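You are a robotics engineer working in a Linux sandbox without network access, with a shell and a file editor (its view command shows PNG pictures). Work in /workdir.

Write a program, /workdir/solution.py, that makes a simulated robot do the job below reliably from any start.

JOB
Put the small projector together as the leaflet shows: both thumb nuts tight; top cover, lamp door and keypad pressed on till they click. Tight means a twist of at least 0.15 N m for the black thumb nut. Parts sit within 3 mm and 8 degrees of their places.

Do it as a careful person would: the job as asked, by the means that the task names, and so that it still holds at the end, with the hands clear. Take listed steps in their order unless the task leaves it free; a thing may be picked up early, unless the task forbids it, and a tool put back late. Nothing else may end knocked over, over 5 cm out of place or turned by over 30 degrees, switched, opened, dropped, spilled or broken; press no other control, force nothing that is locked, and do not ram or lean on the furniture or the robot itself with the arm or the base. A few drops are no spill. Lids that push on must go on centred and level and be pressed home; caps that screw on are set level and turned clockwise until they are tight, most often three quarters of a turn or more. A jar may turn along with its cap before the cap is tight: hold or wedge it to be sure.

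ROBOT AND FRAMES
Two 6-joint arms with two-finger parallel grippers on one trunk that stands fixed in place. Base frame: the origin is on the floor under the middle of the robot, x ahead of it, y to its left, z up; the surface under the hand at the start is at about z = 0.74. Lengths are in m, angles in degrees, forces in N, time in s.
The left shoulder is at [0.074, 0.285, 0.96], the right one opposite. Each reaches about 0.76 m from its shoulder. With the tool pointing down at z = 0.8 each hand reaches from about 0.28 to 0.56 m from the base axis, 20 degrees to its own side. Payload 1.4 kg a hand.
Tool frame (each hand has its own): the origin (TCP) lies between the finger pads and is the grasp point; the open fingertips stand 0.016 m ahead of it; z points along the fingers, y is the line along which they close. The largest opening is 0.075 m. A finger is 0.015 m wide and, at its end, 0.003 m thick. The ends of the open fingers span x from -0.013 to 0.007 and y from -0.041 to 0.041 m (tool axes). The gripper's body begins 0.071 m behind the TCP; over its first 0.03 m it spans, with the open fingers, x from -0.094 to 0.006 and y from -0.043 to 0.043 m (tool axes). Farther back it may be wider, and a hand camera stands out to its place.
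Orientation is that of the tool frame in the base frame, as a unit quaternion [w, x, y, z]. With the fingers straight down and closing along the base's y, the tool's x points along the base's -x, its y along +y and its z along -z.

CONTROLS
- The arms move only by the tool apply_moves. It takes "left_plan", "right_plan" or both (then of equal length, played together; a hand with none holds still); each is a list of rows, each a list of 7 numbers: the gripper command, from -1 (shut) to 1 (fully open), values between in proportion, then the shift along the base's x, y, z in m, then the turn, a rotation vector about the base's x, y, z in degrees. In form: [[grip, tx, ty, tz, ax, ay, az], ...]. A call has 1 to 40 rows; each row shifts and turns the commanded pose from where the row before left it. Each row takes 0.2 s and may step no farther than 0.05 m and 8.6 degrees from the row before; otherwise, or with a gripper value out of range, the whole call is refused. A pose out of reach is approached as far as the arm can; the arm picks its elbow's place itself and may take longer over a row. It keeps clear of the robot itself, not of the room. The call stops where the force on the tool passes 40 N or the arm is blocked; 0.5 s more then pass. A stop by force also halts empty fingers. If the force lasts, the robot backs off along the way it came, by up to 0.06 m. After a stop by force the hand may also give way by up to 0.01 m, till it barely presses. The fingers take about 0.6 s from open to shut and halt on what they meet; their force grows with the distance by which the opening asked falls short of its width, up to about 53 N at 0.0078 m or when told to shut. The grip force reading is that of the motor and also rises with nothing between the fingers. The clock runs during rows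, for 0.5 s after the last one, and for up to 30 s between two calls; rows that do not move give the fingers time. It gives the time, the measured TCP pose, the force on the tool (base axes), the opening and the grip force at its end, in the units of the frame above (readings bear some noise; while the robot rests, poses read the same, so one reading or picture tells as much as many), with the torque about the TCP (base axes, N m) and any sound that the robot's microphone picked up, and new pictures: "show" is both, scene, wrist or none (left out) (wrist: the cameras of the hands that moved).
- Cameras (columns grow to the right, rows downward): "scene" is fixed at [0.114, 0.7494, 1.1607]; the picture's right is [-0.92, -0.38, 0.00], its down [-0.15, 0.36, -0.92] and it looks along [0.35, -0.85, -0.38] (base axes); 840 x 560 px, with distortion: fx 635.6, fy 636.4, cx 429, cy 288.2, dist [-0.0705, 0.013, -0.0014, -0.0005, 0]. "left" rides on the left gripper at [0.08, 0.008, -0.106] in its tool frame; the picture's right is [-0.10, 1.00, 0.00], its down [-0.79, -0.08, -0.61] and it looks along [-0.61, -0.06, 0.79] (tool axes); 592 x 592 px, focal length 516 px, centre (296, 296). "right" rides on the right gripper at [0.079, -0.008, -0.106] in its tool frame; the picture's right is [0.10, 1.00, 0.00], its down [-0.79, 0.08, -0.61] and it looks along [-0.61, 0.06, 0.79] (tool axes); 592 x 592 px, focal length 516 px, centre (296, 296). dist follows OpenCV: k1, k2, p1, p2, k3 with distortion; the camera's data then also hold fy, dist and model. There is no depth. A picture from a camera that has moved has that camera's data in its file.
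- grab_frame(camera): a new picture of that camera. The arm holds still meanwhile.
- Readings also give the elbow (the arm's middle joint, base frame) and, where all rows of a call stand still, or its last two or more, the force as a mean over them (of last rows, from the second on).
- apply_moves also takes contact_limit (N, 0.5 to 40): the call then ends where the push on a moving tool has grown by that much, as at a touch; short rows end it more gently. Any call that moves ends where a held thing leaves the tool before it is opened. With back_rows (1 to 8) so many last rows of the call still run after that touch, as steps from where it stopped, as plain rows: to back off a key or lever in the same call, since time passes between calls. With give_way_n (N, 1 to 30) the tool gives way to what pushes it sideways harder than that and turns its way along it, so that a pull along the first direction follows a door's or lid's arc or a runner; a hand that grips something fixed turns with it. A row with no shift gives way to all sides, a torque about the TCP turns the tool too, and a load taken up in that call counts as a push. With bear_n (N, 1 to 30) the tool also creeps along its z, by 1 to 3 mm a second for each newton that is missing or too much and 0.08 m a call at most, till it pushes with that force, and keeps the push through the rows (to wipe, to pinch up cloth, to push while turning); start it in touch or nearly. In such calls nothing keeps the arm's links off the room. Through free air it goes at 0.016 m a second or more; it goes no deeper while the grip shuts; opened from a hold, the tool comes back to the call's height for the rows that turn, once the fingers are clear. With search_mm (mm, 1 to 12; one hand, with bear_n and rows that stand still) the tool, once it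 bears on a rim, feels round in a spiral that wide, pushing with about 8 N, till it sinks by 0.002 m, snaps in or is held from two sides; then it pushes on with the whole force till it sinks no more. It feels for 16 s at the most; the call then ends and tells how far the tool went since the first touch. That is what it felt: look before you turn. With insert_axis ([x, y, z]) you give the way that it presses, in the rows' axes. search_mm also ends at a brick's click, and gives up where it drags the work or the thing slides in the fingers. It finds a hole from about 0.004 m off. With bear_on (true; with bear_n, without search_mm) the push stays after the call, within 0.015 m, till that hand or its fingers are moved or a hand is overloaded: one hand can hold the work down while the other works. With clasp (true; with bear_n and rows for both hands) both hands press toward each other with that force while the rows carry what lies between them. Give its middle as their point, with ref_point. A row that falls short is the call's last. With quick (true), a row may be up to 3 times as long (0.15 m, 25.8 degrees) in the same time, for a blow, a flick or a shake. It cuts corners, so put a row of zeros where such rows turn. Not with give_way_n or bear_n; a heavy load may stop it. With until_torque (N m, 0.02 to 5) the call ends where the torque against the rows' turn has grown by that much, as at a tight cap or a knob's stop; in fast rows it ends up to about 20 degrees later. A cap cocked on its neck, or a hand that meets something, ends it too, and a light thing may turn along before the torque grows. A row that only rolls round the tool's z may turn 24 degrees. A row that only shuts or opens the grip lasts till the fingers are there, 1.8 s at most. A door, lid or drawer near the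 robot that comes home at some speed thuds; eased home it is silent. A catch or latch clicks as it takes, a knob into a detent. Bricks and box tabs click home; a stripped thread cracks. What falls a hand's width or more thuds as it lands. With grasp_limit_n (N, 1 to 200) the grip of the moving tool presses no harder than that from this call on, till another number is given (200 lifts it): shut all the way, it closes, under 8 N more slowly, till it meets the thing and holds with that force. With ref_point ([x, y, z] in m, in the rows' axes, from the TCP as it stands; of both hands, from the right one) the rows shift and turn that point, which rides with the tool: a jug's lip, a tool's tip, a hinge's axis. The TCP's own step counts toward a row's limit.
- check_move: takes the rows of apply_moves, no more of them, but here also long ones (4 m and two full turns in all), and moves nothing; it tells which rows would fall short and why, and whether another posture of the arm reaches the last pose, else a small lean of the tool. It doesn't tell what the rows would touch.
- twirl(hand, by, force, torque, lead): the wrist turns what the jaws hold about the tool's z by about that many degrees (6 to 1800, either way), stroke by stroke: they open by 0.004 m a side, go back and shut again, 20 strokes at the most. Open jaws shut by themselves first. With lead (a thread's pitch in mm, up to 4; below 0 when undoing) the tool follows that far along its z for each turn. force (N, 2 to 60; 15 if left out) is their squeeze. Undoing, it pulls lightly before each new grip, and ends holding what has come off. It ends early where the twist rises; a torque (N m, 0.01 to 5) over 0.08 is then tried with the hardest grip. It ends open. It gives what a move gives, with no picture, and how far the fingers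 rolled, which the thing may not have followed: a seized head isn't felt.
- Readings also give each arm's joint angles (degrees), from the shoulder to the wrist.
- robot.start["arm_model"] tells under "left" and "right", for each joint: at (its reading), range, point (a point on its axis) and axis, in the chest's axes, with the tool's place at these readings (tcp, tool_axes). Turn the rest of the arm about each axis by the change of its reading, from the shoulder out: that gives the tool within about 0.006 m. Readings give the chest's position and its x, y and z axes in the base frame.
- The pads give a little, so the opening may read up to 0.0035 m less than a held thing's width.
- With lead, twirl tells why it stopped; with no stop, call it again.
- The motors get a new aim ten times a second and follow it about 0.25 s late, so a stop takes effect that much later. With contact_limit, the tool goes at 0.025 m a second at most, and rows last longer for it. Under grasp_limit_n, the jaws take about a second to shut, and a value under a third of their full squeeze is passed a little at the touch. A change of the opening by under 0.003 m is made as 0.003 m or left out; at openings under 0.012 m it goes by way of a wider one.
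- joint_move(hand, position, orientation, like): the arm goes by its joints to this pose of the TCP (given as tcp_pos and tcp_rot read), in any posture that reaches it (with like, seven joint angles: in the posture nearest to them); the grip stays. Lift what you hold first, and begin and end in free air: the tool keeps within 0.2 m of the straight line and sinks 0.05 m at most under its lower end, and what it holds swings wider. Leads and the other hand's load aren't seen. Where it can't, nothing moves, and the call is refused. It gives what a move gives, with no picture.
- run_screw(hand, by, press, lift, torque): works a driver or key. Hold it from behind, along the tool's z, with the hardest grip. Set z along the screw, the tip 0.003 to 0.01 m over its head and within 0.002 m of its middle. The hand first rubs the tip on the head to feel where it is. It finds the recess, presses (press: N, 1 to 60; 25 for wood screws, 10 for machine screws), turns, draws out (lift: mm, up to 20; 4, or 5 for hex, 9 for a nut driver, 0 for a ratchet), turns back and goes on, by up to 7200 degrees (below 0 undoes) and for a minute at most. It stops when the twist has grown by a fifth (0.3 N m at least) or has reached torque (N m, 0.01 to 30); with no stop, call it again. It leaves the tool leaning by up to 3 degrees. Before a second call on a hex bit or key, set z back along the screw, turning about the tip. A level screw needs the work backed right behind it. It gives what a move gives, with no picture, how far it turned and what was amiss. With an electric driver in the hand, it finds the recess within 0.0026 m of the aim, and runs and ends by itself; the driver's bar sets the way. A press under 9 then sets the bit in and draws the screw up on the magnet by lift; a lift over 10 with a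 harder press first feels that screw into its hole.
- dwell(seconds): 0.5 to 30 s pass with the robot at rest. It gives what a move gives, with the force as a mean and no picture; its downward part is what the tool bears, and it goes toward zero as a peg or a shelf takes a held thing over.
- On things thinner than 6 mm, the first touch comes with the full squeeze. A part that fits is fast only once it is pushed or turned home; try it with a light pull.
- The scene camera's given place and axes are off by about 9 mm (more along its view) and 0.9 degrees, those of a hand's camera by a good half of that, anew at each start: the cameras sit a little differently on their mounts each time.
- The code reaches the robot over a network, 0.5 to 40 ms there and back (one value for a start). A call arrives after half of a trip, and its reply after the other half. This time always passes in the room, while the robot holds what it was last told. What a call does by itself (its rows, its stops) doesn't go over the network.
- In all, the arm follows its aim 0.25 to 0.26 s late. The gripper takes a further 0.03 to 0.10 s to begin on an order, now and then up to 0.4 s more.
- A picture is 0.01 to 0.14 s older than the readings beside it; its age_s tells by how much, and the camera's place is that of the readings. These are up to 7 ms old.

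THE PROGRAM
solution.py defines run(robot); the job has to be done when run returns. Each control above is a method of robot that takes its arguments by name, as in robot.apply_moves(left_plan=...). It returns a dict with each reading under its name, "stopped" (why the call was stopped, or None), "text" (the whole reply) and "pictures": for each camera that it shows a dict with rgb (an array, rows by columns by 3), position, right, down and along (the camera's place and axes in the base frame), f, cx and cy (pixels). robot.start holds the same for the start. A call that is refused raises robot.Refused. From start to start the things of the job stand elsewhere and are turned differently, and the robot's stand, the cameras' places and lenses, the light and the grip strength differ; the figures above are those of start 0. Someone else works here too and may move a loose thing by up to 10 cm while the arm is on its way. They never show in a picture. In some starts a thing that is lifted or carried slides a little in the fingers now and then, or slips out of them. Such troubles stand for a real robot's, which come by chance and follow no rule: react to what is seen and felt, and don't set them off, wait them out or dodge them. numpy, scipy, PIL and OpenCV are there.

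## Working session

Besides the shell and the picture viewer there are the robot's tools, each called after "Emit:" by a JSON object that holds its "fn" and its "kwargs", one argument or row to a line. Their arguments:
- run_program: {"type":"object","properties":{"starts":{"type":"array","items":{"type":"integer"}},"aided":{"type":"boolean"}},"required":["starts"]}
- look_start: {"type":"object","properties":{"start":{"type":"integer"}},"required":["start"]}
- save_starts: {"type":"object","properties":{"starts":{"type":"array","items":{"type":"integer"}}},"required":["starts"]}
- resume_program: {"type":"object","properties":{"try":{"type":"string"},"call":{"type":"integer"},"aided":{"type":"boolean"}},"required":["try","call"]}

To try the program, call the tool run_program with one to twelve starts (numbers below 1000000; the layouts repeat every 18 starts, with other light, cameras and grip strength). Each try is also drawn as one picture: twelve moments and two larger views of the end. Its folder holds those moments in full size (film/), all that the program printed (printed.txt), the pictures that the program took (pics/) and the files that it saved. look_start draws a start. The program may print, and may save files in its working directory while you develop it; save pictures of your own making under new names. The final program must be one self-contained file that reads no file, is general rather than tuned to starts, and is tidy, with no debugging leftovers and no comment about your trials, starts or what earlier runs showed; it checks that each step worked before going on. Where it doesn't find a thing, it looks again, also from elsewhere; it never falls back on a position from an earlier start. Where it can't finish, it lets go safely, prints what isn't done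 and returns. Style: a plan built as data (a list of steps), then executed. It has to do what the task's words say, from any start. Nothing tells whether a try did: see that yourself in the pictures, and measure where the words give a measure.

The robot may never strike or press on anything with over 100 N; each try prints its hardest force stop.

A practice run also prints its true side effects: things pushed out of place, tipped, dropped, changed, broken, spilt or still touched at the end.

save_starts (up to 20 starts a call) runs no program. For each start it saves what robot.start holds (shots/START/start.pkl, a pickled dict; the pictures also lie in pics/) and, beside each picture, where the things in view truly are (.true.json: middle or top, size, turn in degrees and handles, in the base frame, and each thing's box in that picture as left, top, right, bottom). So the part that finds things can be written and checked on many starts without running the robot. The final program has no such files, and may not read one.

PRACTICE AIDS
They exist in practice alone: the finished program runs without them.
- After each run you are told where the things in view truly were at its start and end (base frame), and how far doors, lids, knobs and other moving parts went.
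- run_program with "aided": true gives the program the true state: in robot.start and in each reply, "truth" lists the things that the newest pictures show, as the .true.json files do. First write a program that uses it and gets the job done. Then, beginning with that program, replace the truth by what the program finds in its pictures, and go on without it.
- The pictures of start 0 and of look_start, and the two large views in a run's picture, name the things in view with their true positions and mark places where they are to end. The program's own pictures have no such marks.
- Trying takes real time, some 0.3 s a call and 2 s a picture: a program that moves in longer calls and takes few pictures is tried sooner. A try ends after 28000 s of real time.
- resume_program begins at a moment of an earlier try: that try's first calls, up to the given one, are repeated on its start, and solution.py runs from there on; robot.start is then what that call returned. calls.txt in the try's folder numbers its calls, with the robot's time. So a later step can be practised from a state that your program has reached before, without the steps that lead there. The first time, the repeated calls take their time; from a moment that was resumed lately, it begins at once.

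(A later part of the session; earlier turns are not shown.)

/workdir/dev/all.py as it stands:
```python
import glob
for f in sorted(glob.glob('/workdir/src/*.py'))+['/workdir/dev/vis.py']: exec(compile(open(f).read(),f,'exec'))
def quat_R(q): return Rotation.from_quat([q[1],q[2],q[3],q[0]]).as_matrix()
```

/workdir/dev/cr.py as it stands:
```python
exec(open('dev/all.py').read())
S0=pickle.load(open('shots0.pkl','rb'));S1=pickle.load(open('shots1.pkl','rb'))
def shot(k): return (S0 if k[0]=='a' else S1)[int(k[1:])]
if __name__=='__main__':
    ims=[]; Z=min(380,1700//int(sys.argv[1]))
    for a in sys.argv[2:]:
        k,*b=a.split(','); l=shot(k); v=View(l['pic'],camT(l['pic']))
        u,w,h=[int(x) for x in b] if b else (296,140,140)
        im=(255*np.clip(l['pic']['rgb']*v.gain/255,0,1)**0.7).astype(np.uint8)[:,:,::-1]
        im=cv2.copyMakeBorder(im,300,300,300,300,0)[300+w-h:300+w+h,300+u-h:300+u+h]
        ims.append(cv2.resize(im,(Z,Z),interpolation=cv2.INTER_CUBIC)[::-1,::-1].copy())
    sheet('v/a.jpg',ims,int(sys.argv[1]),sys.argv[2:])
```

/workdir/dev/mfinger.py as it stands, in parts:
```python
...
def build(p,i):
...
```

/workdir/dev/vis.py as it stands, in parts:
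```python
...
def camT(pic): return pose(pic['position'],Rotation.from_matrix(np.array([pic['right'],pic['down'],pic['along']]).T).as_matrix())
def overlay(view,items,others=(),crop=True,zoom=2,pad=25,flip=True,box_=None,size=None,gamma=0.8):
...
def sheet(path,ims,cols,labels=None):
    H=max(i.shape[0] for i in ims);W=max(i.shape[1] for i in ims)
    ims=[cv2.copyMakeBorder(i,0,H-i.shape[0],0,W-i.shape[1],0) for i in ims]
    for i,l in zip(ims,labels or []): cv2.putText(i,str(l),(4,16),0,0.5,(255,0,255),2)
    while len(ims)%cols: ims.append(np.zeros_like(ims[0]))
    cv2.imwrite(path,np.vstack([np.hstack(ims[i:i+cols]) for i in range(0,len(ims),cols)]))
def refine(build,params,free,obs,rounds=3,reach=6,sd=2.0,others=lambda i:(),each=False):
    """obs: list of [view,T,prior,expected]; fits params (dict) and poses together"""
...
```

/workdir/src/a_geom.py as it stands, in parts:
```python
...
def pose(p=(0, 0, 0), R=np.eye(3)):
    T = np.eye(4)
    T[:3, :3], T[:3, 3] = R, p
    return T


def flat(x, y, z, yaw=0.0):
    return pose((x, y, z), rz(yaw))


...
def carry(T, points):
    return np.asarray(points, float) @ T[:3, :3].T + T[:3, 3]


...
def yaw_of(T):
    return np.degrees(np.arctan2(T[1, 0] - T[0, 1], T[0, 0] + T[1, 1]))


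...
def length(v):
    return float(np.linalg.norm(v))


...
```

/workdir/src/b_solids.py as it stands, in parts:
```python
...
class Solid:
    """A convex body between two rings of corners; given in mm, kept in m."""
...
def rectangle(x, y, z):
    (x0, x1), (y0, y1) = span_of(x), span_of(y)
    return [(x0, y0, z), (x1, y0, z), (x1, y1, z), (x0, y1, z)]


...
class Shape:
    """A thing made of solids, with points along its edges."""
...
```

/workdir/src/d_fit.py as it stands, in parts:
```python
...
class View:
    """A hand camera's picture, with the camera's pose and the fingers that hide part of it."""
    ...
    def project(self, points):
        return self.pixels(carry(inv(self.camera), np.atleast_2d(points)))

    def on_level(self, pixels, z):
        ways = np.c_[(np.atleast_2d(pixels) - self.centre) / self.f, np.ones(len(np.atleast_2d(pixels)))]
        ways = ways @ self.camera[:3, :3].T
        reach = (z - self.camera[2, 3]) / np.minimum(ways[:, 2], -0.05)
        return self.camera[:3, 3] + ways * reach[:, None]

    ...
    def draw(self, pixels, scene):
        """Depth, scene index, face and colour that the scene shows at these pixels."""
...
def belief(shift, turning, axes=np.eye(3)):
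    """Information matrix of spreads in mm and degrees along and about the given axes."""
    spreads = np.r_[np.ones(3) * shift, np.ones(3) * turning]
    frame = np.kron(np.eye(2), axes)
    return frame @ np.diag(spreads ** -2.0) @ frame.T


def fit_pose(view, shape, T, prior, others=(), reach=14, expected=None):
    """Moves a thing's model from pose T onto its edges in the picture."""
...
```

View /workdir/v/a.jpg

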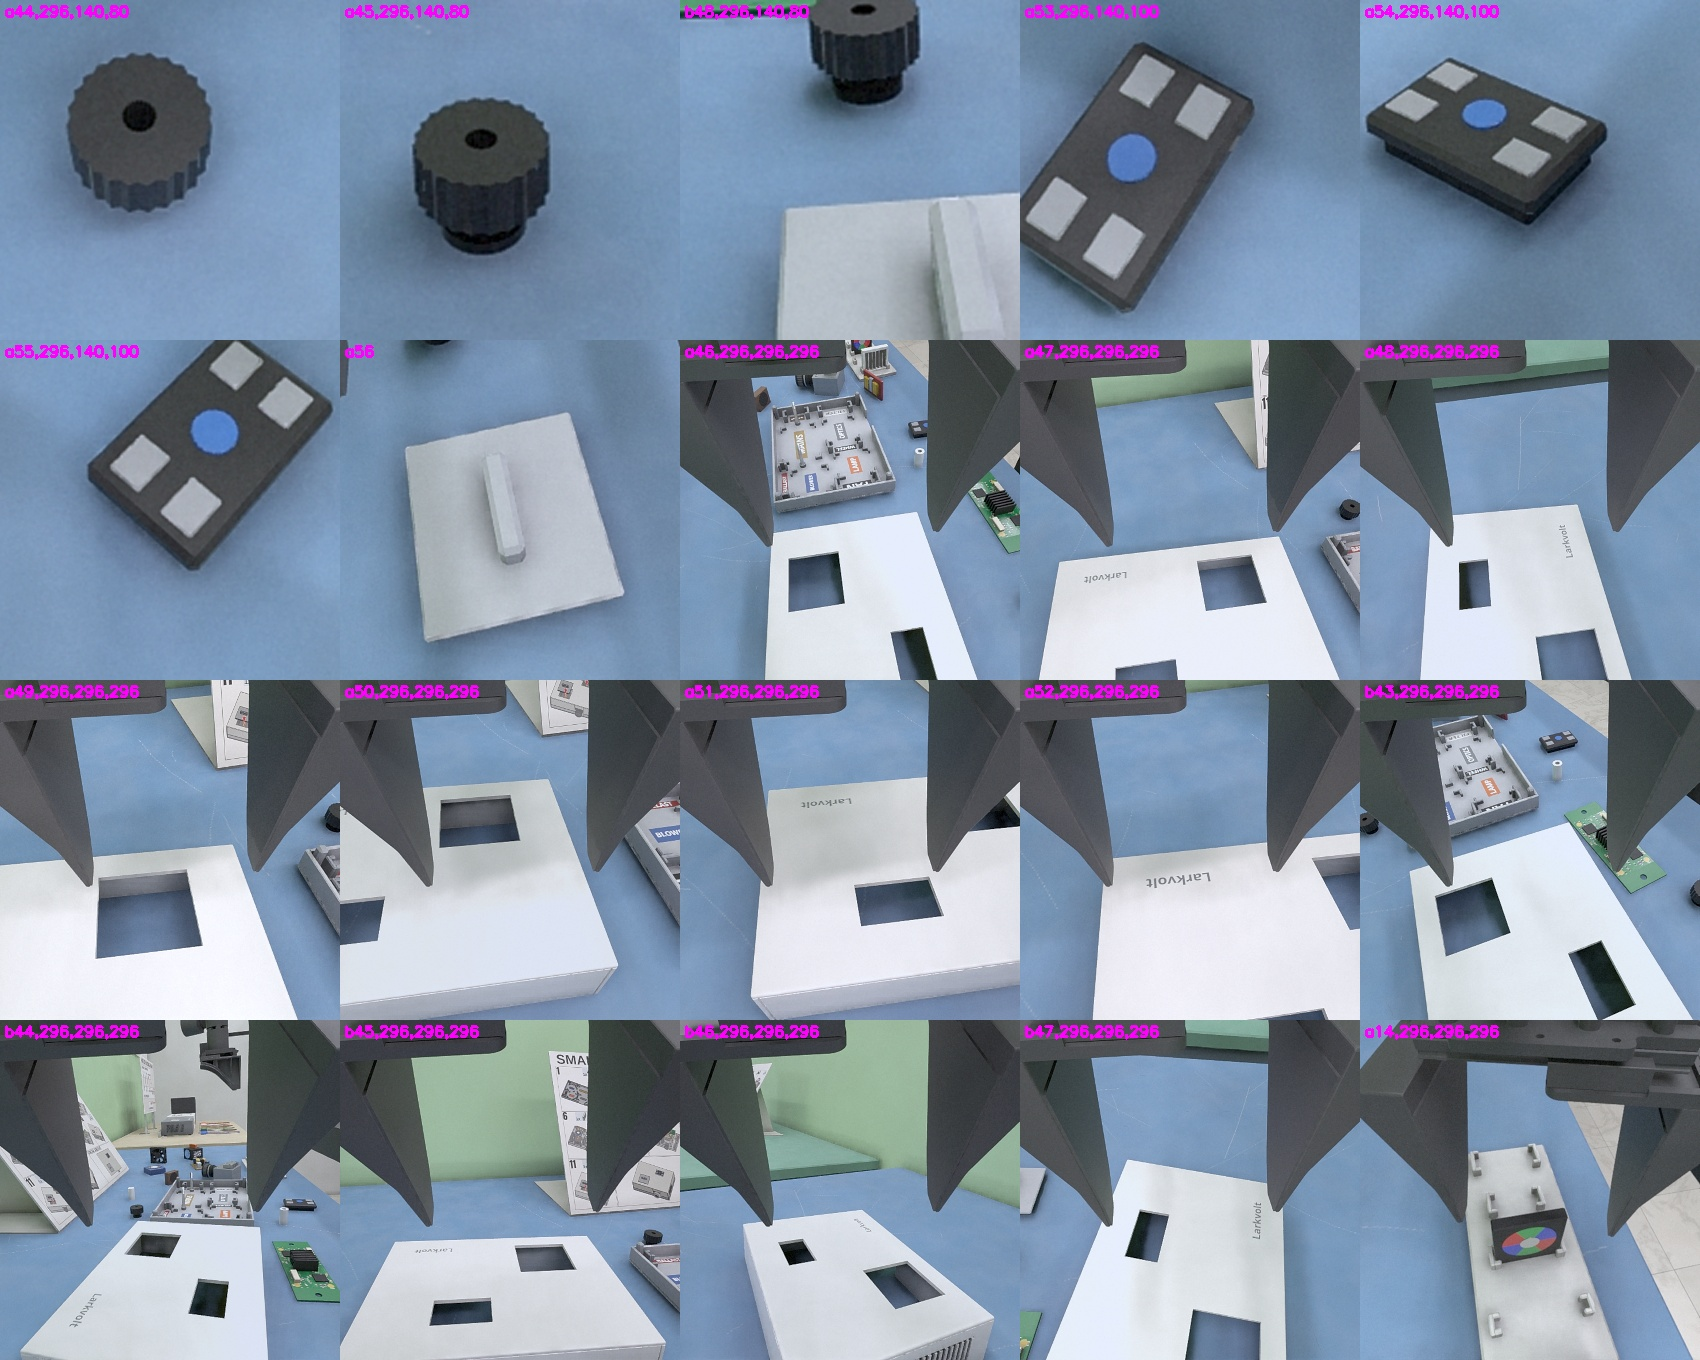

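```bash
cd /workdir; cat > src/c_parts.py <<'E'


# ------------------------------------------------------------- the gripper

FINGER_GREY = (66, 66, 70)
FINGER_SECTIONS = [(16, -5, 7, 0, 2.5), (0, -18.7, 7.4, 0.5, 5.3), (-12.5, -29.4, 7.7, 0.9, 7.4),
                   (-30, -44, 8.1, 2, 14.1), (-45.6, -64, 8.5, 3, 20.1), (-64.4, -97, 9, 4.2, 26)]


def gripper_shape(opening, margin=0.0):
    """The fingers and their rail in the tool's frame."""
    half = opening * 500
    solids = [box((-100, 17), 70, (-75, -58), FINGER_GREY, trust=0)]
    for side in (1, -1):
        rings = [rectangle((x0 - margin, x1 + margin), (side * (half + y0 - margin), side * (half + y1 + margin)),
                           z + margin) for z, x0, x1, y0, y1 in FINGER_SECTIONS]
        solids += [Solid(rings[k], rings[k + 1], FINGER_GREY, trust=float(k < 3 and not margin)) for k in range(5)]
    return Shape(solids, 0.6)
E
cat > dev/mparts.py <<'E'
exec(open('dev/cr.py').read().split("if __name__")[0])
PM=(1,-1)
M={}
def model(name,truth,views,fixed='',z=0.74,**P):
    def deco(f): M[name]=(truth,views.split(),P,fixed.split(),f,z); return f
    return deco
K=(42,42,44)
@model('lamp','lamp cartridge','b0 b1 b2 b3 b4','a top',a=23,h=36,top=48,hx=4,hy=16,r=15,lz=19,vx=15,v0=9,v1=29)
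def _(p): return [box(p['a'],p['a'],(0,p['h']),K,.4),box(p['hx'],p['hy'],(p['h'],p['top']),(190,90,45),1),rod((0,p['lz']),p['r'],p['a']+.3,(115,165,215),0),box(p['vx'],p['a']+.3,(p['v0'],p['v1']),(130,135,135),trust=0)]
@model('fan','exhaust fan','b5 b6 b7 b8 b9','a',a=25,b=7.5,h=50,r=8)
def _(p): return [box(p['a'],p['b'],(0,p['h']),K,.5),rod((0,25),p['r'],(0,p['b']+.2),(170,175,175),1),rod((0,25),p['r'],(0,-p['b']-.2),(170,175,175),1)]
@model('blower','lamp blower','b10 b11 b12 b13 b14','a',a=23,h=15,r=19,r2=9,h2=16)
def _(p): return [box(p['a'],p['a'],(0,p['h']),(60,80,140),.5),rod((0,0),p['r'],(5,p['h']+.2),(70,72,72)),rod((0,0),p['r2'],(5,p['h2']),(200,205,205))]
@model('mains','mains board','b15 b16 b17 b18 b19','a b',a=40,b=25,t=2,kx=14,ky=4.5,kh=23.5,yx=9,yy=14,yh=21,cx=26,cy=11,cr=6.5,ch=20,s0=19,s1=35,sy0=5,sy1=15,sh=16)
def _(p): return [box(p['a'],p['b'],(0,p['t']),(160,130,60),.2),box(p['kx'],p['ky'],(1,p['kh']),K,.3),box(p['yx'],p['yy'],(1,p['yh']),(195,175,55),1.5)]+[x for s in PM for x in (rod((s*p['cx'],s*p['cy']),p['cr'],(1,p['ch']),(50,65,115),bevel=.5),rod((s*p['cx'],s*p['cy']),p['cr']-1,(1,p['ch']+.1),(175,185,180)),box((s*p['s0'],s*p['s1']),(-s*p['sy0'],-s*p['sy1']),(1,p['sh']),(150,152,150),trust=.3))]
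@model('speaker','small loudspeaker','b20 b21 b22 b23 b24','a',a=18,b=6,h=30,r=12,z0=15)
def _(p): return [box(p['a'],p['b'],(0,p['h']),(95,70,55),.5),rod((0,p['z0']),p['r'],p['b']+.2,K,1)]
@model('ballast','ballast card','b25 b26 b27 b28 b29','a',a=28,b=2,h=36,y0=7,y1=20,yb=6,yz0=5,yz1=22,g=4,gb=6,gz0=5,gz1=26)
def _(p): return [box(p['a'],p['b'],(0,p['h']),(150,50,50),.4),box(p['g'],p['gb'],(p['gz0'],p['gz1']),(170,175,185),.5)]+[box((s*p['y0'],s*p['y1']),p['yb'],(p['yz0'],p['yz1']),(200,165,45),.6) for s in PM]
@model('optics','optical unit','a11 a12 a13 b32 b33','a',a=28,b=23,h=36,top=43,fx=22,f0=-3,f1=19,lz=20,r0=13,r1=15,r2=17,y1=-34,y2=-44,y3=-60,sx=21,sy=-16,sr=3.2)
def _(p): return [box(p['a'],p['b'],(0,p['h']),(135,138,142),.6),box(p['fx'],(p['f0'],p['f1']),(p['h'],p['top']),(150,153,155),trust=.3),rod((0,p['lz']),p['r0'],(-20,p['y1']),K,1),rod((0,p['lz']),p['r1'],(p['y1'],p['y2']),K,1),rod((0,p['lz']),p['r2'],(p['y2'],p['y3']),(55,55,60),1,1)]+[rod((s*p['sx'],p['sy']),p['sr'],(p['h'],p['h']+1),(200,200,200),trust=.3) for s in PM]
@model('video','video board','b34 b35 b36 b37','a b',a=60,b=22,t=1.6,kx=11,ky=11,kh=16,cx=27,cy=8,cw=6,ch=3.5,w0=20,w1=38,wy0=12,wy1=18,wh=6,hx=51.5,hr=3)
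def _(p): return [box(p['a'],p['b'],(0,p['t']),(50,120,70),.1),box(p['kx'],p['ky'],(1,p['kh']),(35,36,36))]+[x for s in PM for x in (box((s*(p['cx']-p['cw']),s*(p['cx']+p['cw'])),(s*(p['cy']-p['cw']),s*(p['cy']+p['cw'])),(1,p['ch']),(50,52,52)),box((s*p['w0'],s*p['w1']),(-s*p['wy0'],-s*p['wy1']),(1,p['wh']),(215,215,200),.4),rod((s*p['hx'],0),p['hr'],(1,p['t']+.05),(60,90,120),trust=.5))]
@model('door','lamp door','b38 b39 b40 a56','top',a=26,b=26,z0=6,z1=8,top=18,hx=15,hy=3,pa=22)
def _(p): return [box(p['a'],p['b'],(p['z0'],p['z1']),(180,182,186),.3),box(p['hx'],p['hy'],(p['z1'],p['top']),(180,182,186),.8),box(p['pa'],p['pa'],(0,p['z0']),(100,102,106))]
@model('keypad','keypad','b42 a53 a54 a55','z1',a=22,b=13,z0=6,z1=11,pa=19,pb=10,r=4,kx=14,ky=5.5,kw=4,kh=3.2)
def _(p): return [box(p['a'],p['b'],(p['z0'],p['z1']),(52,52,54),.8),box(p['pa'],p['pb'],(0,p['z0']),(30,30,32)),rod((0,0),p['r'],(8,p['z1']+.6),(70,125,215))]+[box((s*(p['kx']-p['kw']),s*(p['kx']+p['kw'])),(t*(p['ky']-p['kh']),t*(p['ky']+p['kh'])),(8,p['z1']+.6),(150,153,158),.2) for s in PM for t in PM]
@model('nut','black thumb nut','a44 a45 b48','h',r=11.3,h=18,z0=8,r0=6.5,hr=2.5)
def _(p): return [rod((0,0),p['r'],(p['z0'],p['h']),K),rod((0,0),p['r0'],(0,p['z0']),(25,25,27)),rod((0,0),p['hr'],(9,p['h']+.05),(12,12,12))]
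@model('spacer','board spacer','a42 a43 b42','h',r=6,h=24,hr=3)
def _(p): return [rod((0,0),p['r'],(0,p['h']),(225,228,225)),rod((0,0),p['hr'],(9,p['h']+.05),(130,130,130))]
@model('wheel','colour wheel cassette','a14 a15','a',z=0.748,a=22,b=4,h=46,r=17,z0=25,r2=5)
def _(p): return [box(p['a'],p['b'],(0,p['h']),K,.4),rod((0,p['z0']),p['r'],p['b']+.2,(130,130,140),1),rod((0,p['z0']),p['r2'],p['b']+.4,(190,190,190),1)]
@model('filter','pleated filter','b27 b29 b30 b26 b28','a',z=0.748,a=25,b=5,h=42,ia=21,z0=4,z1=36)
def _(p): return [box(p['a'],p['b'],(0,p['h']),(225,228,222),.4),box(p['ia'],p['b']+.1,(p['z0'],p['z1']),(150,152,148))]
@model('cover','projector top cover','a46 a47 a48 a49 a50 a51 a52 b43 b44 b45 b46 b47','a b',a=105,b=75,h=43,l0=-70,l1=-22,l2=-58,l3=-10,k0=0,k1=40,k2=25,k3=47,t=2.5)
def _(p):
    W=(228,232,232);z=(p['h']-p['t'],p['h']);a,b=p['a'],p['b']
    return [box(a,(-b,p['l2']),z,W),box((-a,p['l0']),(p['l2'],p['l3']),z,W),box((p['l1'],a),(p['l2'],p['l3']),z,W),box(a,(p['l3'],p['k2']),z,W),box((-a,p['k0']),(p['k2'],p['k3']),z,W),box((p['k1'],a),(p['k2'],p['k3']),z,W),box(a,(p['k3'],b),z,W),
      box(a-3,b-3,(0,.1),(45,60,80),trust=0)]+[x for s in PM for x in (box(a,(s*b,s*(b-3)),(0,z[0]),W,.3),box((s*a,s*(a-3)),b,(0,z[0]),W,.3))]
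def view_of(l):
    return View(l['pic'],camT(l['pic']),[(gripper_shape(0.075,5),pose(l['p'],quat_R(l['rot'])))])
def colours(shape,obs):
    out={}
    for v,T,_,_ in obs:
        px=v.project(carry(T,shape.corners)); lo=np.maximum(px.min(0),0).astype(int);hi=np.minimum(px.max(0),591).astype(int)
        g=np.mgrid[lo[0]:hi[0]:2,lo[1]:hi[1]:2].reshape(2,-1).T
        d,th,f,c=v.draw(g,[(shape,T)]+v.fingers); m=th==0
        up=shape.normals[f[m]]@T[2,:3]; col=v.rgb[g[m,1],g[m,0]]
        for o in np.unique(shape.owner[f[m]]):
            for top in (1,0):
                k=(shape.owner[f[m]]==o)&((up>.5)==top)
                out.setdefault((o,top),[]).extend(col[k])
    print('   '+' '.join(f'{o}{"t" if t else "s"}:'+','.join(str(int(x)) for x in np.mean(c,0)) for (o,t),c in sorted(out.items()) if len(c)>15))
if __name__=='__main__':
  ims=[];labs=[]
  for name in sys.argv[1:]:
    tn,views,P,fixed,f,z=M[name]; build=lambda p:Shape(f(p),0.7); shape=build(P); obs=[]
    for k in views:
        l=shot(k);v=view_of(l)
        c=[t for t in l['truth'] if t['name']==tn]
        if not c: c=[t for s in S0+S1 for t in s['truth'] if t['name']==tn]
        t=min(c,key=lambda t:length(v.project(np.array(t['centre']))[0]-(296,140)))
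        yaw=t.get('turn_deg',t.get('turn',t.get('yaw_deg',0)))
        T=flat(*t['centre'][:2],z,yaw)
        if name=='optics': T=T@flat(0,0.0185,0)
        pri=belief(20,[4,4,4 if name not in('nut','spacer') else .01])
        fs=[fit_pose(v,shape,T@flat(0,0,0,dy),pri,reach=70) for dy in ((0,4,-4) if name not in('door','keypad') else range(0,180,10))]
        ft=max(fs,key=lambda f:f.share); f2=fit_pose(v,shape,ft.T,pri,expected=flat(*T[:3,3],yaw_of(ft.T)))
        obs.append([v,f2.T,pri,flat(*T[:3,3],yaw_of(ft.T))])
    print(name,end=': '); P=refine(build,P,[k for k in P if k not in fixed],obs,rounds=6,reach=12,sd=3); shape=build(P)
    print('   share',[round(fit_pose(o[0],shape,o[1],o[2],reach=4).share,2) for o in obs],'yaw',round(yaw_of(obs[0][1])))
    colours(shape,obs)
    for k,o in list(zip(views,obs))[:5]: ims.append(overlay(o[0],[(shape,o[1])],size=340,pad=12)); labs.append(k)
  sheet('v/a.jpg',ims,5,labs)
E
python -c "
import pickle;print(pickle.load(open('shots1.pkl','rb'))[38]['truth'][-3:])"
```

```text
[{'name': 'black thumb nut', 'centre': [0.539, -0.036, 0.749], 'size': [0.023, 0.023, 0.018], 'yaw': -8.0, 'tilt': 0, 'foot_top_z': [0.74, 0.758]}, {'name': 'black thumb nut', 'centre': [0.29, 0.217, 0.749], 'size': [0.023, 0.023, 0.018], 'yaw': -119.0, 'tilt': 0, 'foot_top_z': [0.74, 0.758]}, {'name': 'projector top cover', 'centre': [0.451, 0.198, 0.761], 'size': [0.21, 0.15, 0.043], 'yaw': 81.0, 'tilt': 0, 'foot_top_z': [0.74, 0.783]}]
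```

```bash
cd /workdir; sed -i "s/yaw=t.get('turn_deg',t.get('turn',t.get('yaw_deg',0)))/yaw=t['yaw']/" dev/mparts.py; python -c "
import pickle,json,glob
s=set()
for f in glob.glob('shots/*/pics/*.true.json'):
    d=json.load(open(f)); d=d if isinstance(d,list) else d.get('things',d)
    for t in d:
        if t['name'] not in s: s.add(t['name']); print({k:v for k,v in t.items() if k not in('centre','box','yaw','tilt')}) if any(w in t['name'] for w in('door','keypad','holder','leaf','card','sheet')) else print(t['name'],end='; ')
"; python dev/mparts.py lamp fan blower mains speaker
```

```text
projector bottom case; optical unit; colour wheel cassette; lamp cartridge; exhaust fan; lamp blower; {'name': 'ballast card', 'size': [0.056, 0.012, 0.036], 'foot_top_z': [0.74, 0.776]}
mains board; small loudspeaker; pleated filter; video board; board spacer; black thumb nut; projector top cover; lamp: h=34.89  hx=3.91  hy=17.08  r=14.37  lz=18.59  vx=15.00(3.0)  v0=9.00(3.0)  v1=29.00(3.0)
   share [0.94, 0.89, 0.94, 0.9, 0.94] yaw 35
   0s:22,26,30 0t:34,36,39 1s:84,41,21 1t:139,75,48 2s:60,91,129 2t:33,47,63 3s:63,70,76 3t:40,44,48
fan: b=7.62  h=49.68(0.1)  r=8.13
   share [0.76, 0.81, 0.96, 0.93, 0.82] yaw -17
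   0s:20,25,32 0t:27,30,32 1s:18,24,29 2s:97,108,117
blower: h=15.84  r=19.01  r2=9.13  h2=17.05
   share [0.93, 0.85, 0.97, 0.91, 0.88] yaw 33
   0s:29,45,79 0t:60,81,129 1s:47,60,92 1t:64,69,75 2s:105,110,113 2t:179,188,195
mains: t=2.13  kx=13.75(0.1)  ky=5.32  kh=22.20(0.1)  yx=10.77(0.1)  yy=12.97  yh=21.24(0.1)  cx=26.93  cy=10.98  cr=6.69  ch=20.01(0.2)  s0=18.88(0.1)  s1=34.91(0.1)  sy0=6.99(0.1)  sy1=16.94(0.1)  sh=16.79(0.1)
   share [0.58, 0.87, 0.81, 0.82, 0.74] yaw 101
   0s:69,65,54 0t:114,101,71 1s:32,30,22 1t:51,53,50 2s:92,80,34 2t:156,143,65 3s:36,39,53 3t:82,92,114 4t:159,172,182 5s:73,73,69 5t:109,116,120 6s:33,37,50 6t:74,87,112 7t:141,153,159 8s:74,72,64 8t:111,118,120
speaker: b=5.82  h=29.72(0.2)  r=12.14  z0=15.56(0.2)
   share [0.92, 0.95, 0.96, 0.87, 0.94] yaw 51
   0s:45,42,45 0t:87,77,71 1s:21,22,25 1t:45,40,39
```

View /workdir/v/a.jpg

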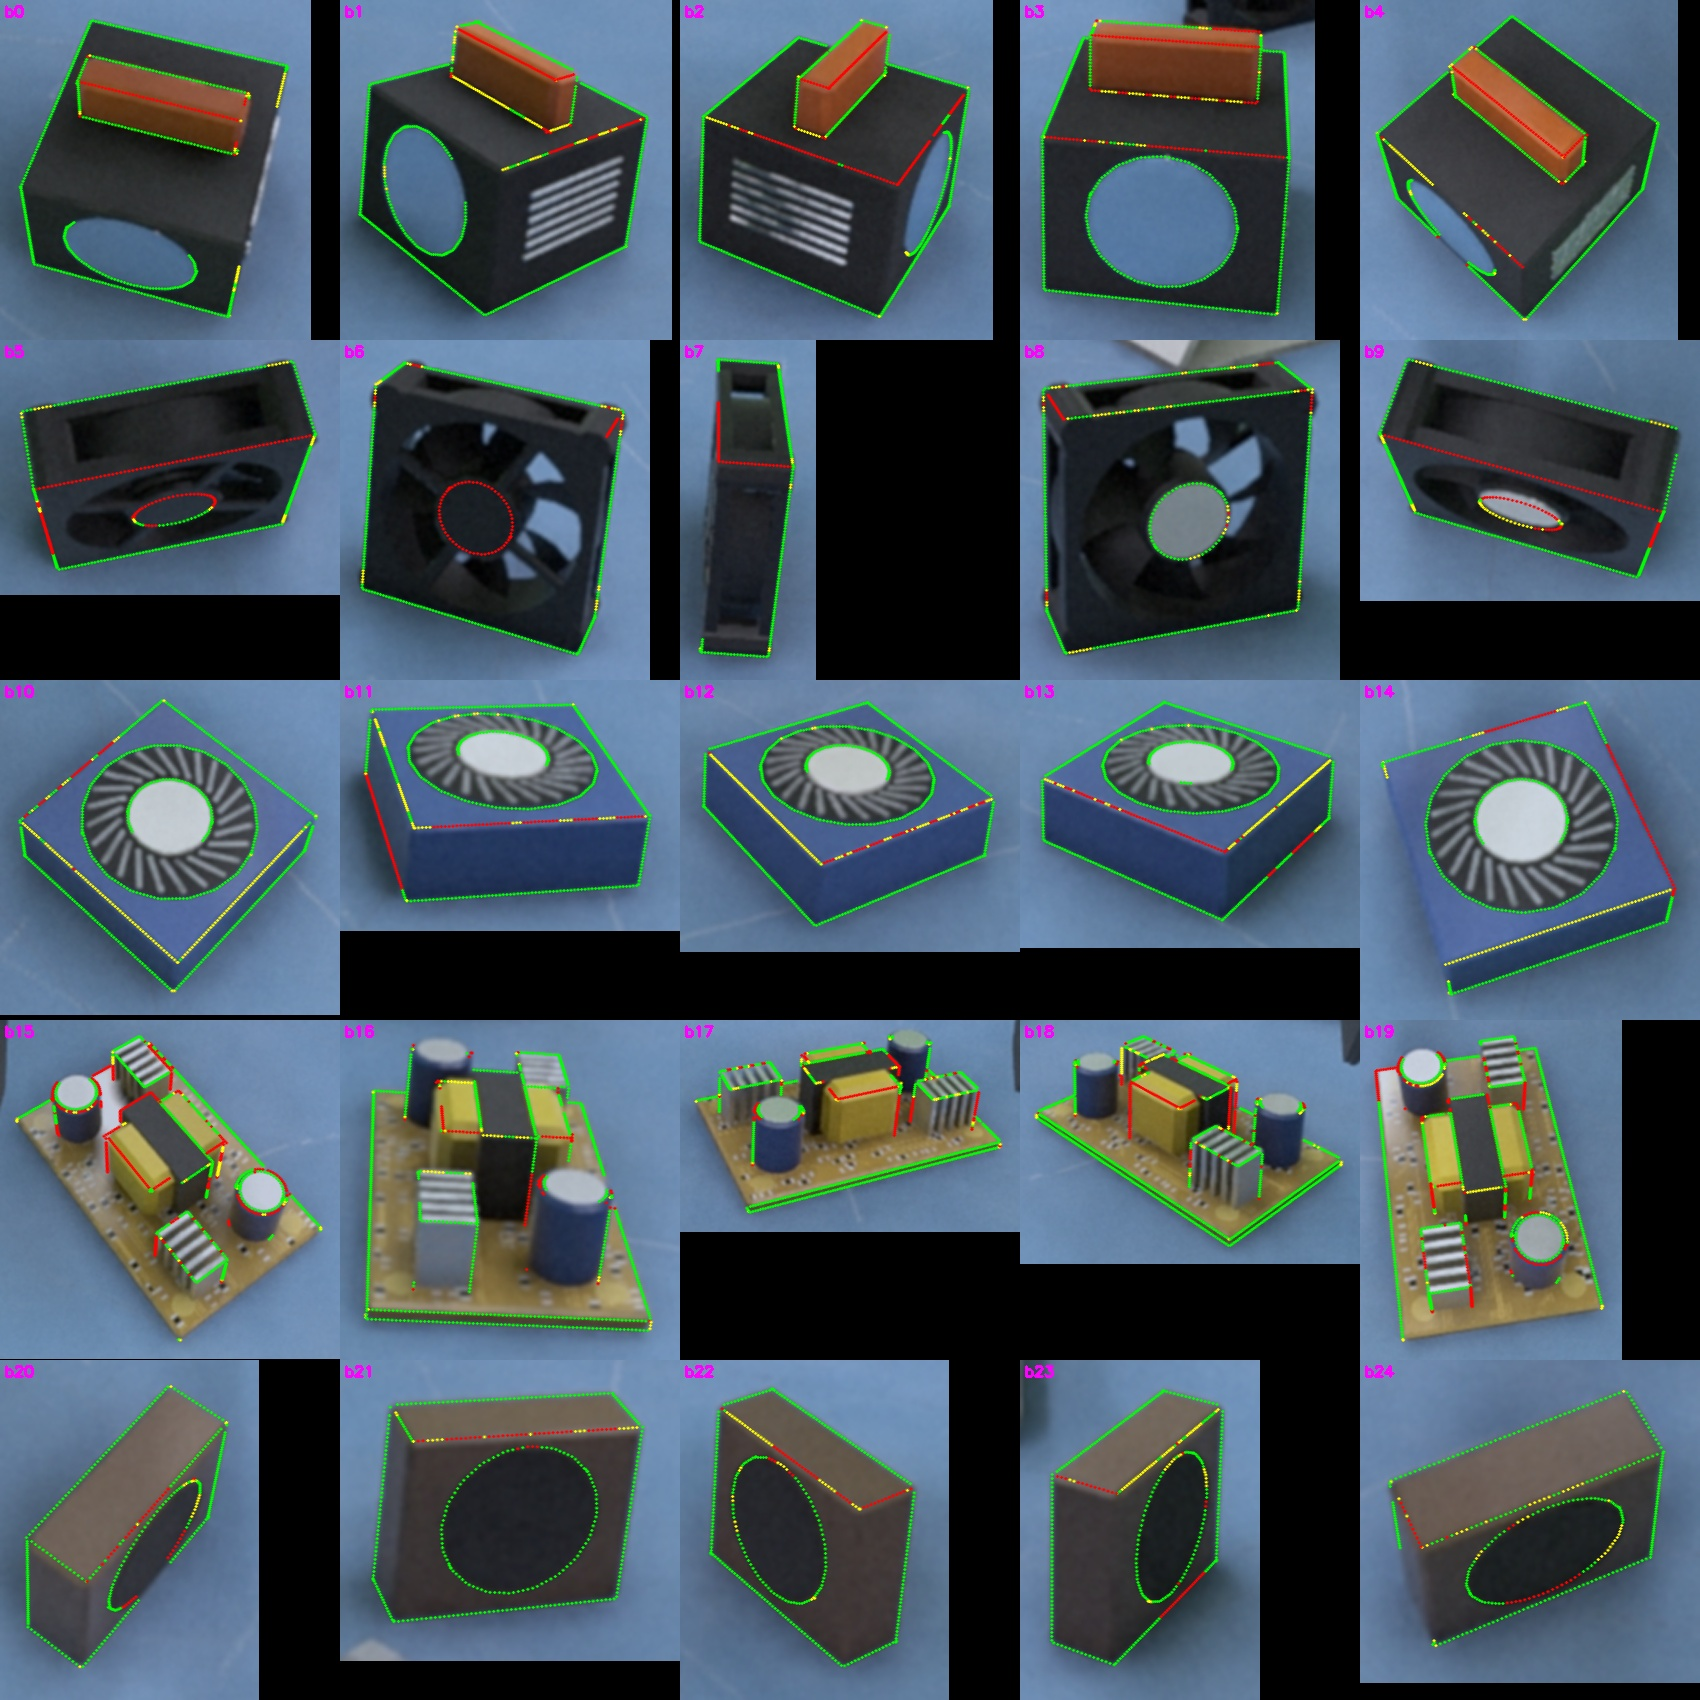

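```bash
cd /workdir; python - <<'E'
s=open('dev/mparts.py').read()
s=s.replace("        t=min(c,","        if not c: c=[dict(centre=v.on_level([296,dict(b38=195,b39=195,b40=220,a56=140).get(k,150)],0.75)[0],yaw=0)]\n        t=min(c,")
open('dev/mparts.py','w').write(s)
E
python dev/mparts.py ballast optics video door keypad nut spacer wheel
```

```text
ballast: b=2.51  h=36.49(0.6)  y0=6.45(0.1)  y1=19.88  yb=6.23  yz0=8.44(0.4)  yz1=28.25(0.6)  g=4.26  gb=6.07  gz0=4.97(1.7)  gz1=32.25(0.6)
   share [0.87, 0.94, 0.65, 0.72, 0.86] yaw -76
   0s:77,49,51 0t:124,58,57 1s:70,83,101 1t:149,153,163 2s:89,81,50 2t:138,116,50 3s:101,91,57 3t:141,119,55
optics: b=22.94  h=33.65(0.1)  top=43.11(0.2)  fx=19.77  f0=-2.69(0.1)  f1=21.26(0.1)  lz=18.90(0.2)  r0=12.89(0.2)  r1=15.08  r2=16.35  y1=-34.89(0.1)  y2=-44.44(0.2)  y3=-60.46(0.1)  sx=21.98(0.1)  sy=-16.01(0.2)  sr=2.50(0.1)
   share [0.72, 0.79, 0.74, 0.73, 0.55] yaw 62
   0s:59,73,94 0t:112,120,126 1s:76,83,88 1t:94,101,106 2s:16,19,22 2t:38,40,42 3s:29,34,40 3t:60,64,66 4s:35,41,48 4t:50,54,59 5s:99,106,109 5t:126,135,139 6s:105,112,116 6t:146,154,161
video: t=-0.20(0.2)  kx=11.96  ky=11.69  kh=14.17(0.1)  cx=24.96  cy=9.98  cw=6.47  ch=2.20(0.1)  w0=16.08(0.1)  w1=39.27(0.2)  wy0=11.82  wy1=17.92  wh=5.60(0.1)  hx=51.32(0.1)  hr=2.71
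   share [0.81, 0.79, 0.84, 0.89] yaw -96
   0s:36,66,69 0t:60,112,80 1s:16,25,20 1t:22,25,25 2s:31,49,37 2t:39,42,42 3s:105,114,88 3t:173,181,160 4s:52,85,89 4t:51,76,91 5s:25,45,34 5t:40,44,45 6s:96,104,79 6t:163,169,150 7s:56,88,92 7t:48,70,85
door: a=28.29(0.6)  b=26.47(0.5)  z0=8.48(0.2)  z1=10.46(0.2)  hx=14.80(0.3)  hy=3.42  pa=23.78(0.7)
   share [0.88, 0.85, 0.81, 0.98] yaw 88
   0s:123,131,146 0t:151,160,171 1s:92,96,105 1t:151,160,171 2s:36,43,53
keypad: a=21.24(0.3)  b=13.31(0.2)  z0=4.73(0.1)  pa=19.05(0.3)  pb=10.81(0.3)  r=4.44  kx=14.22(0.2)  ky=6.21  kw=4.47  kh=3.59
   share [0.79, 0.91, 0.94, 0.97] yaw 167
   0s:26,31,37 0t:42,45,50 1s:7,11,16 2s:34,54,97 2t:53,93,171 3s:67,70,75 3t:133,140,151 4s:87,92,98 4t:129,135,145 5s:70,73,78 5t:124,132,141 6s:81,86,91 6t:121,129,137
nut: r=11.40(0.1)  z0=8.38(0.2)  r0=7.37(0.2)  hr=2.60
   share [0.99, 1.0, 0.86] yaw -115
   0s:17,22,29 0t:38,41,43 1s:6,9,12 2t:7,7,8
spacer: r=6.04(0.1)  hr=2.83
   share [1.0, 1.0, 1.0] yaw -175
   0s:125,136,146 0t:204,214,219 1t:113,115,115
wheel: b=3.81  h=45.56(0.6)  r=17.31(0.1)  z0=24.51(0.4)  r2=6.13(0.2)
   share [0.69, 0.73] yaw -1
   0s:41,43,45 0t:29,32,33 1s:82,80,90 1t:46,57,55 2s:118,124,124
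```

View /workdir/v/a.jpg

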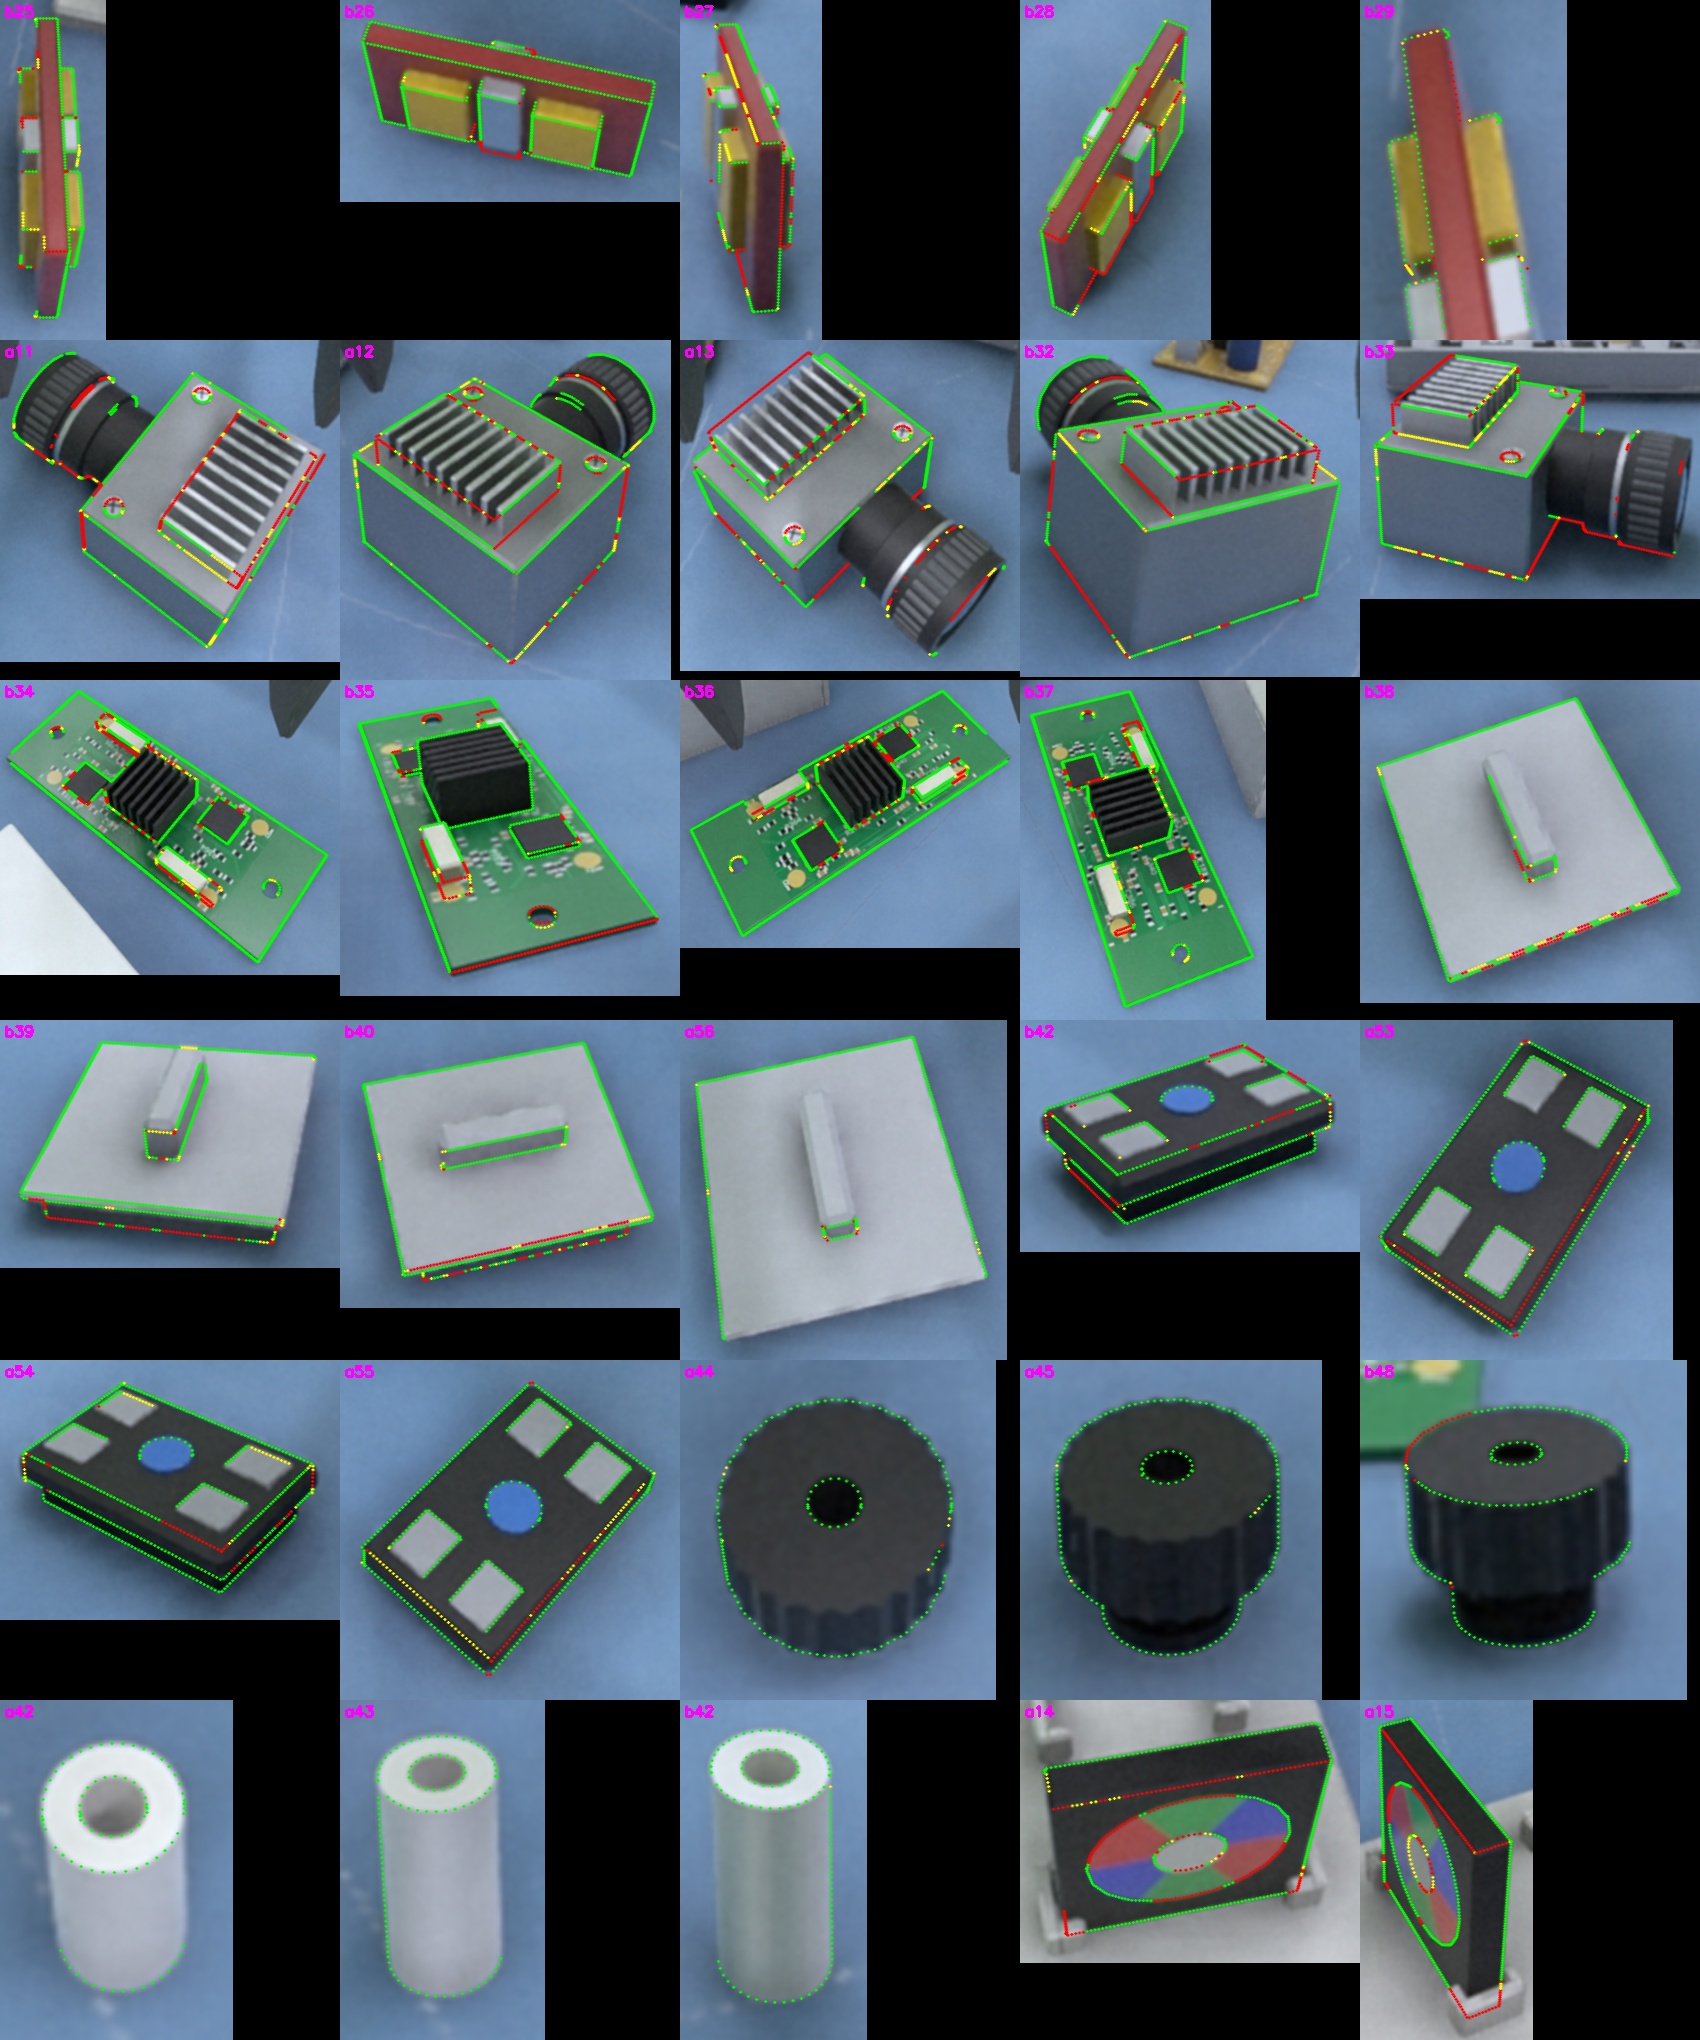

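```bash
cd /workdir; python - <<'E'
s=open('dev/mparts.py').read()
s=s.replace("def view_of(l):","""@model('holder','colour wheel cassette','a14 a15 b29 b27 b30 b26','',a=37,b=105,t=8,h=14,w=2.5,a0=18.5,b0=6.5,a1=25.5,b1=8,a3=28.5,b3=3,p=42,leg=4)
def _(p):
    W=(200,203,198);S=[box(p['a'],p['b'],(0,p['t']),W,.5),box(22,4,(8,54),K,.4),box(25,(2*p['p']-5,2*p['p']+5),(8,50),(220,224,220),.4),rod((0,32.5),17.3,4.2,(130,130,140),1),box(21,(2*p['p']-5.1,2*p['p']+5.1),(12,44),(150,152,148))]
    for k,(a,b) in enumerate([(p['a0'],p['b0']),(p['a1'],p['b1']),(22.45,4.45),(p['a3'],p['b3']),(25.45,5.45)]):
        y=(k-2)*p['p'];w=p['w']
        for s in PM:
            S.append(box((s*a,s*(a+w)),(y-b-w,y+b+w),(7,p['h']),W,.5))
            S+=[box((s*(a-p['leg']),s*a),(y+t*b,y+t*(b+w)),(7,p['h']),W,.5) for t in PM]
    return S
def view_of(l):""")
open('dev/mparts.py','w').write(s)
s=open('dev/mparts.py').read().replace("size=340,pad=12)","size=int(os.environ.get('Z',340)),pad=12)").replace("sheet('v/a.jpg',ims,5,labs)","sheet('v/a.jpg',ims,1700//int(os.environ.get('Z',340)),labs)").replace("PM=(1,-1)","PM=(1,-1);import os")
s=s.replace("l0=-70,l1=-22,l2=-58,l3=-10,k0=0,k1=40,k2=25,k3=47","l0=-70,l1=-22,l2=-56,l3=-12,k0=2,k1=40,k2=22,k3=44")
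open('dev/mparts.py','w').write(s)
E
Z=420 python dev/mparts.py filter holder cover
```

```text
filter: b=5.03  h=43.06(0.3)  ia=20.68  z0=4.90(0.1)  z1=38.80(0.3)
   share [0.86, 0.6, 0.57, 0.8, 0.65] yaw 0
   0s:139,148,151 0t:192,201,215 1s:81,86,85 1t:124,132,136
holder: a=39.02  b=106.52(0.1)  t=5.52  h=15.33  w=3.14  a0=17.85(0.2)  b0=5.79(0.6)  a1=24.24(0.1)  b1=6.34(0.2)  a3=28.81  b3=2.87  p=42.80  leg=3.70
   share [0.7, 0.73, 0.79, 0.74, 0.71, 0.81] yaw -1
   0s:89,95,107 0t:161,166,169 1s:31,33,35 1t:36,39,40 2s:144,150,156 2t:194,202,213 3s:78,77,85 3t:60,78,72 4s:83,87,88 4t:112,119,122 5s:157,161,164 5t:160,164,167 6s:171,176,177 7s:173,178,180 8s:164,167,170 8t:166,170,172 9s:180,185,187 9t:179,183,185 10s:179,184,186 10t:187,192,195 11s:143,147,147 11t:147,153,153 12s:96,99,96 12t:129,134,133 13s:117,121,120 13t:160,165,166 14s:164,166,171 14t:140,142,145 15s:115,116,119 15t:129,130,134 16s:157,161,163 16t:171,174,178 17s:97,100,98 17t:106,110,109 18s:81,82,82 18t:117,120,120 20s:118,118,120 20t:145,146,151 21s:92,94,93 21t:129,131,135 23s:96,97,98 23t:170,177,180 24s:105,106,107 24t:167,173,175 25s:101,102,103 25t:165,170,173 26s:101,103,105 26t:172,176,180 27s:91,93,93 27t:169,173,178 28s:79,82,79 28t:164,167,170 29s:113,120,116 29t:123,131,130 30s:97,100,101 30t:121,126,127 31s:96,99,98 31t:125,130,130 32s:128,130,133 32t:168,170,177 33s:116,118,119 33t:153,156,161 34s:109,114,113 34t:144,148,150
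cover: h=41.83(0.1)  l0=-71.92  l1=-20.11  l2=-58.37  l3=-10.40  k0=8.36  k1=40.27(0.4)  k2=22.05  k3=47.75  t=2.91
   share [0.93, 0.95, 0.9, 0.94, 0.79, 0.95, 0.95, 0.91, 0.93, 0.99, 0.91, 0.86] yaw 77
   0s:128,132,139 0t:192,200,205 1s:110,117,121 1t:211,216,225 2s:134,141,148 2t:208,213,221 3s:134,136,145 3t:215,220,230 4s:99,105,109 4t:212,219,233 5s:25,32,39 5t:165,171,181 6s:153,157,170 6t:210,218,232 7t:44,58,77 8s:135,142,160 9s:79,89,97 10s:57,61,69 11s:86,90,97
```

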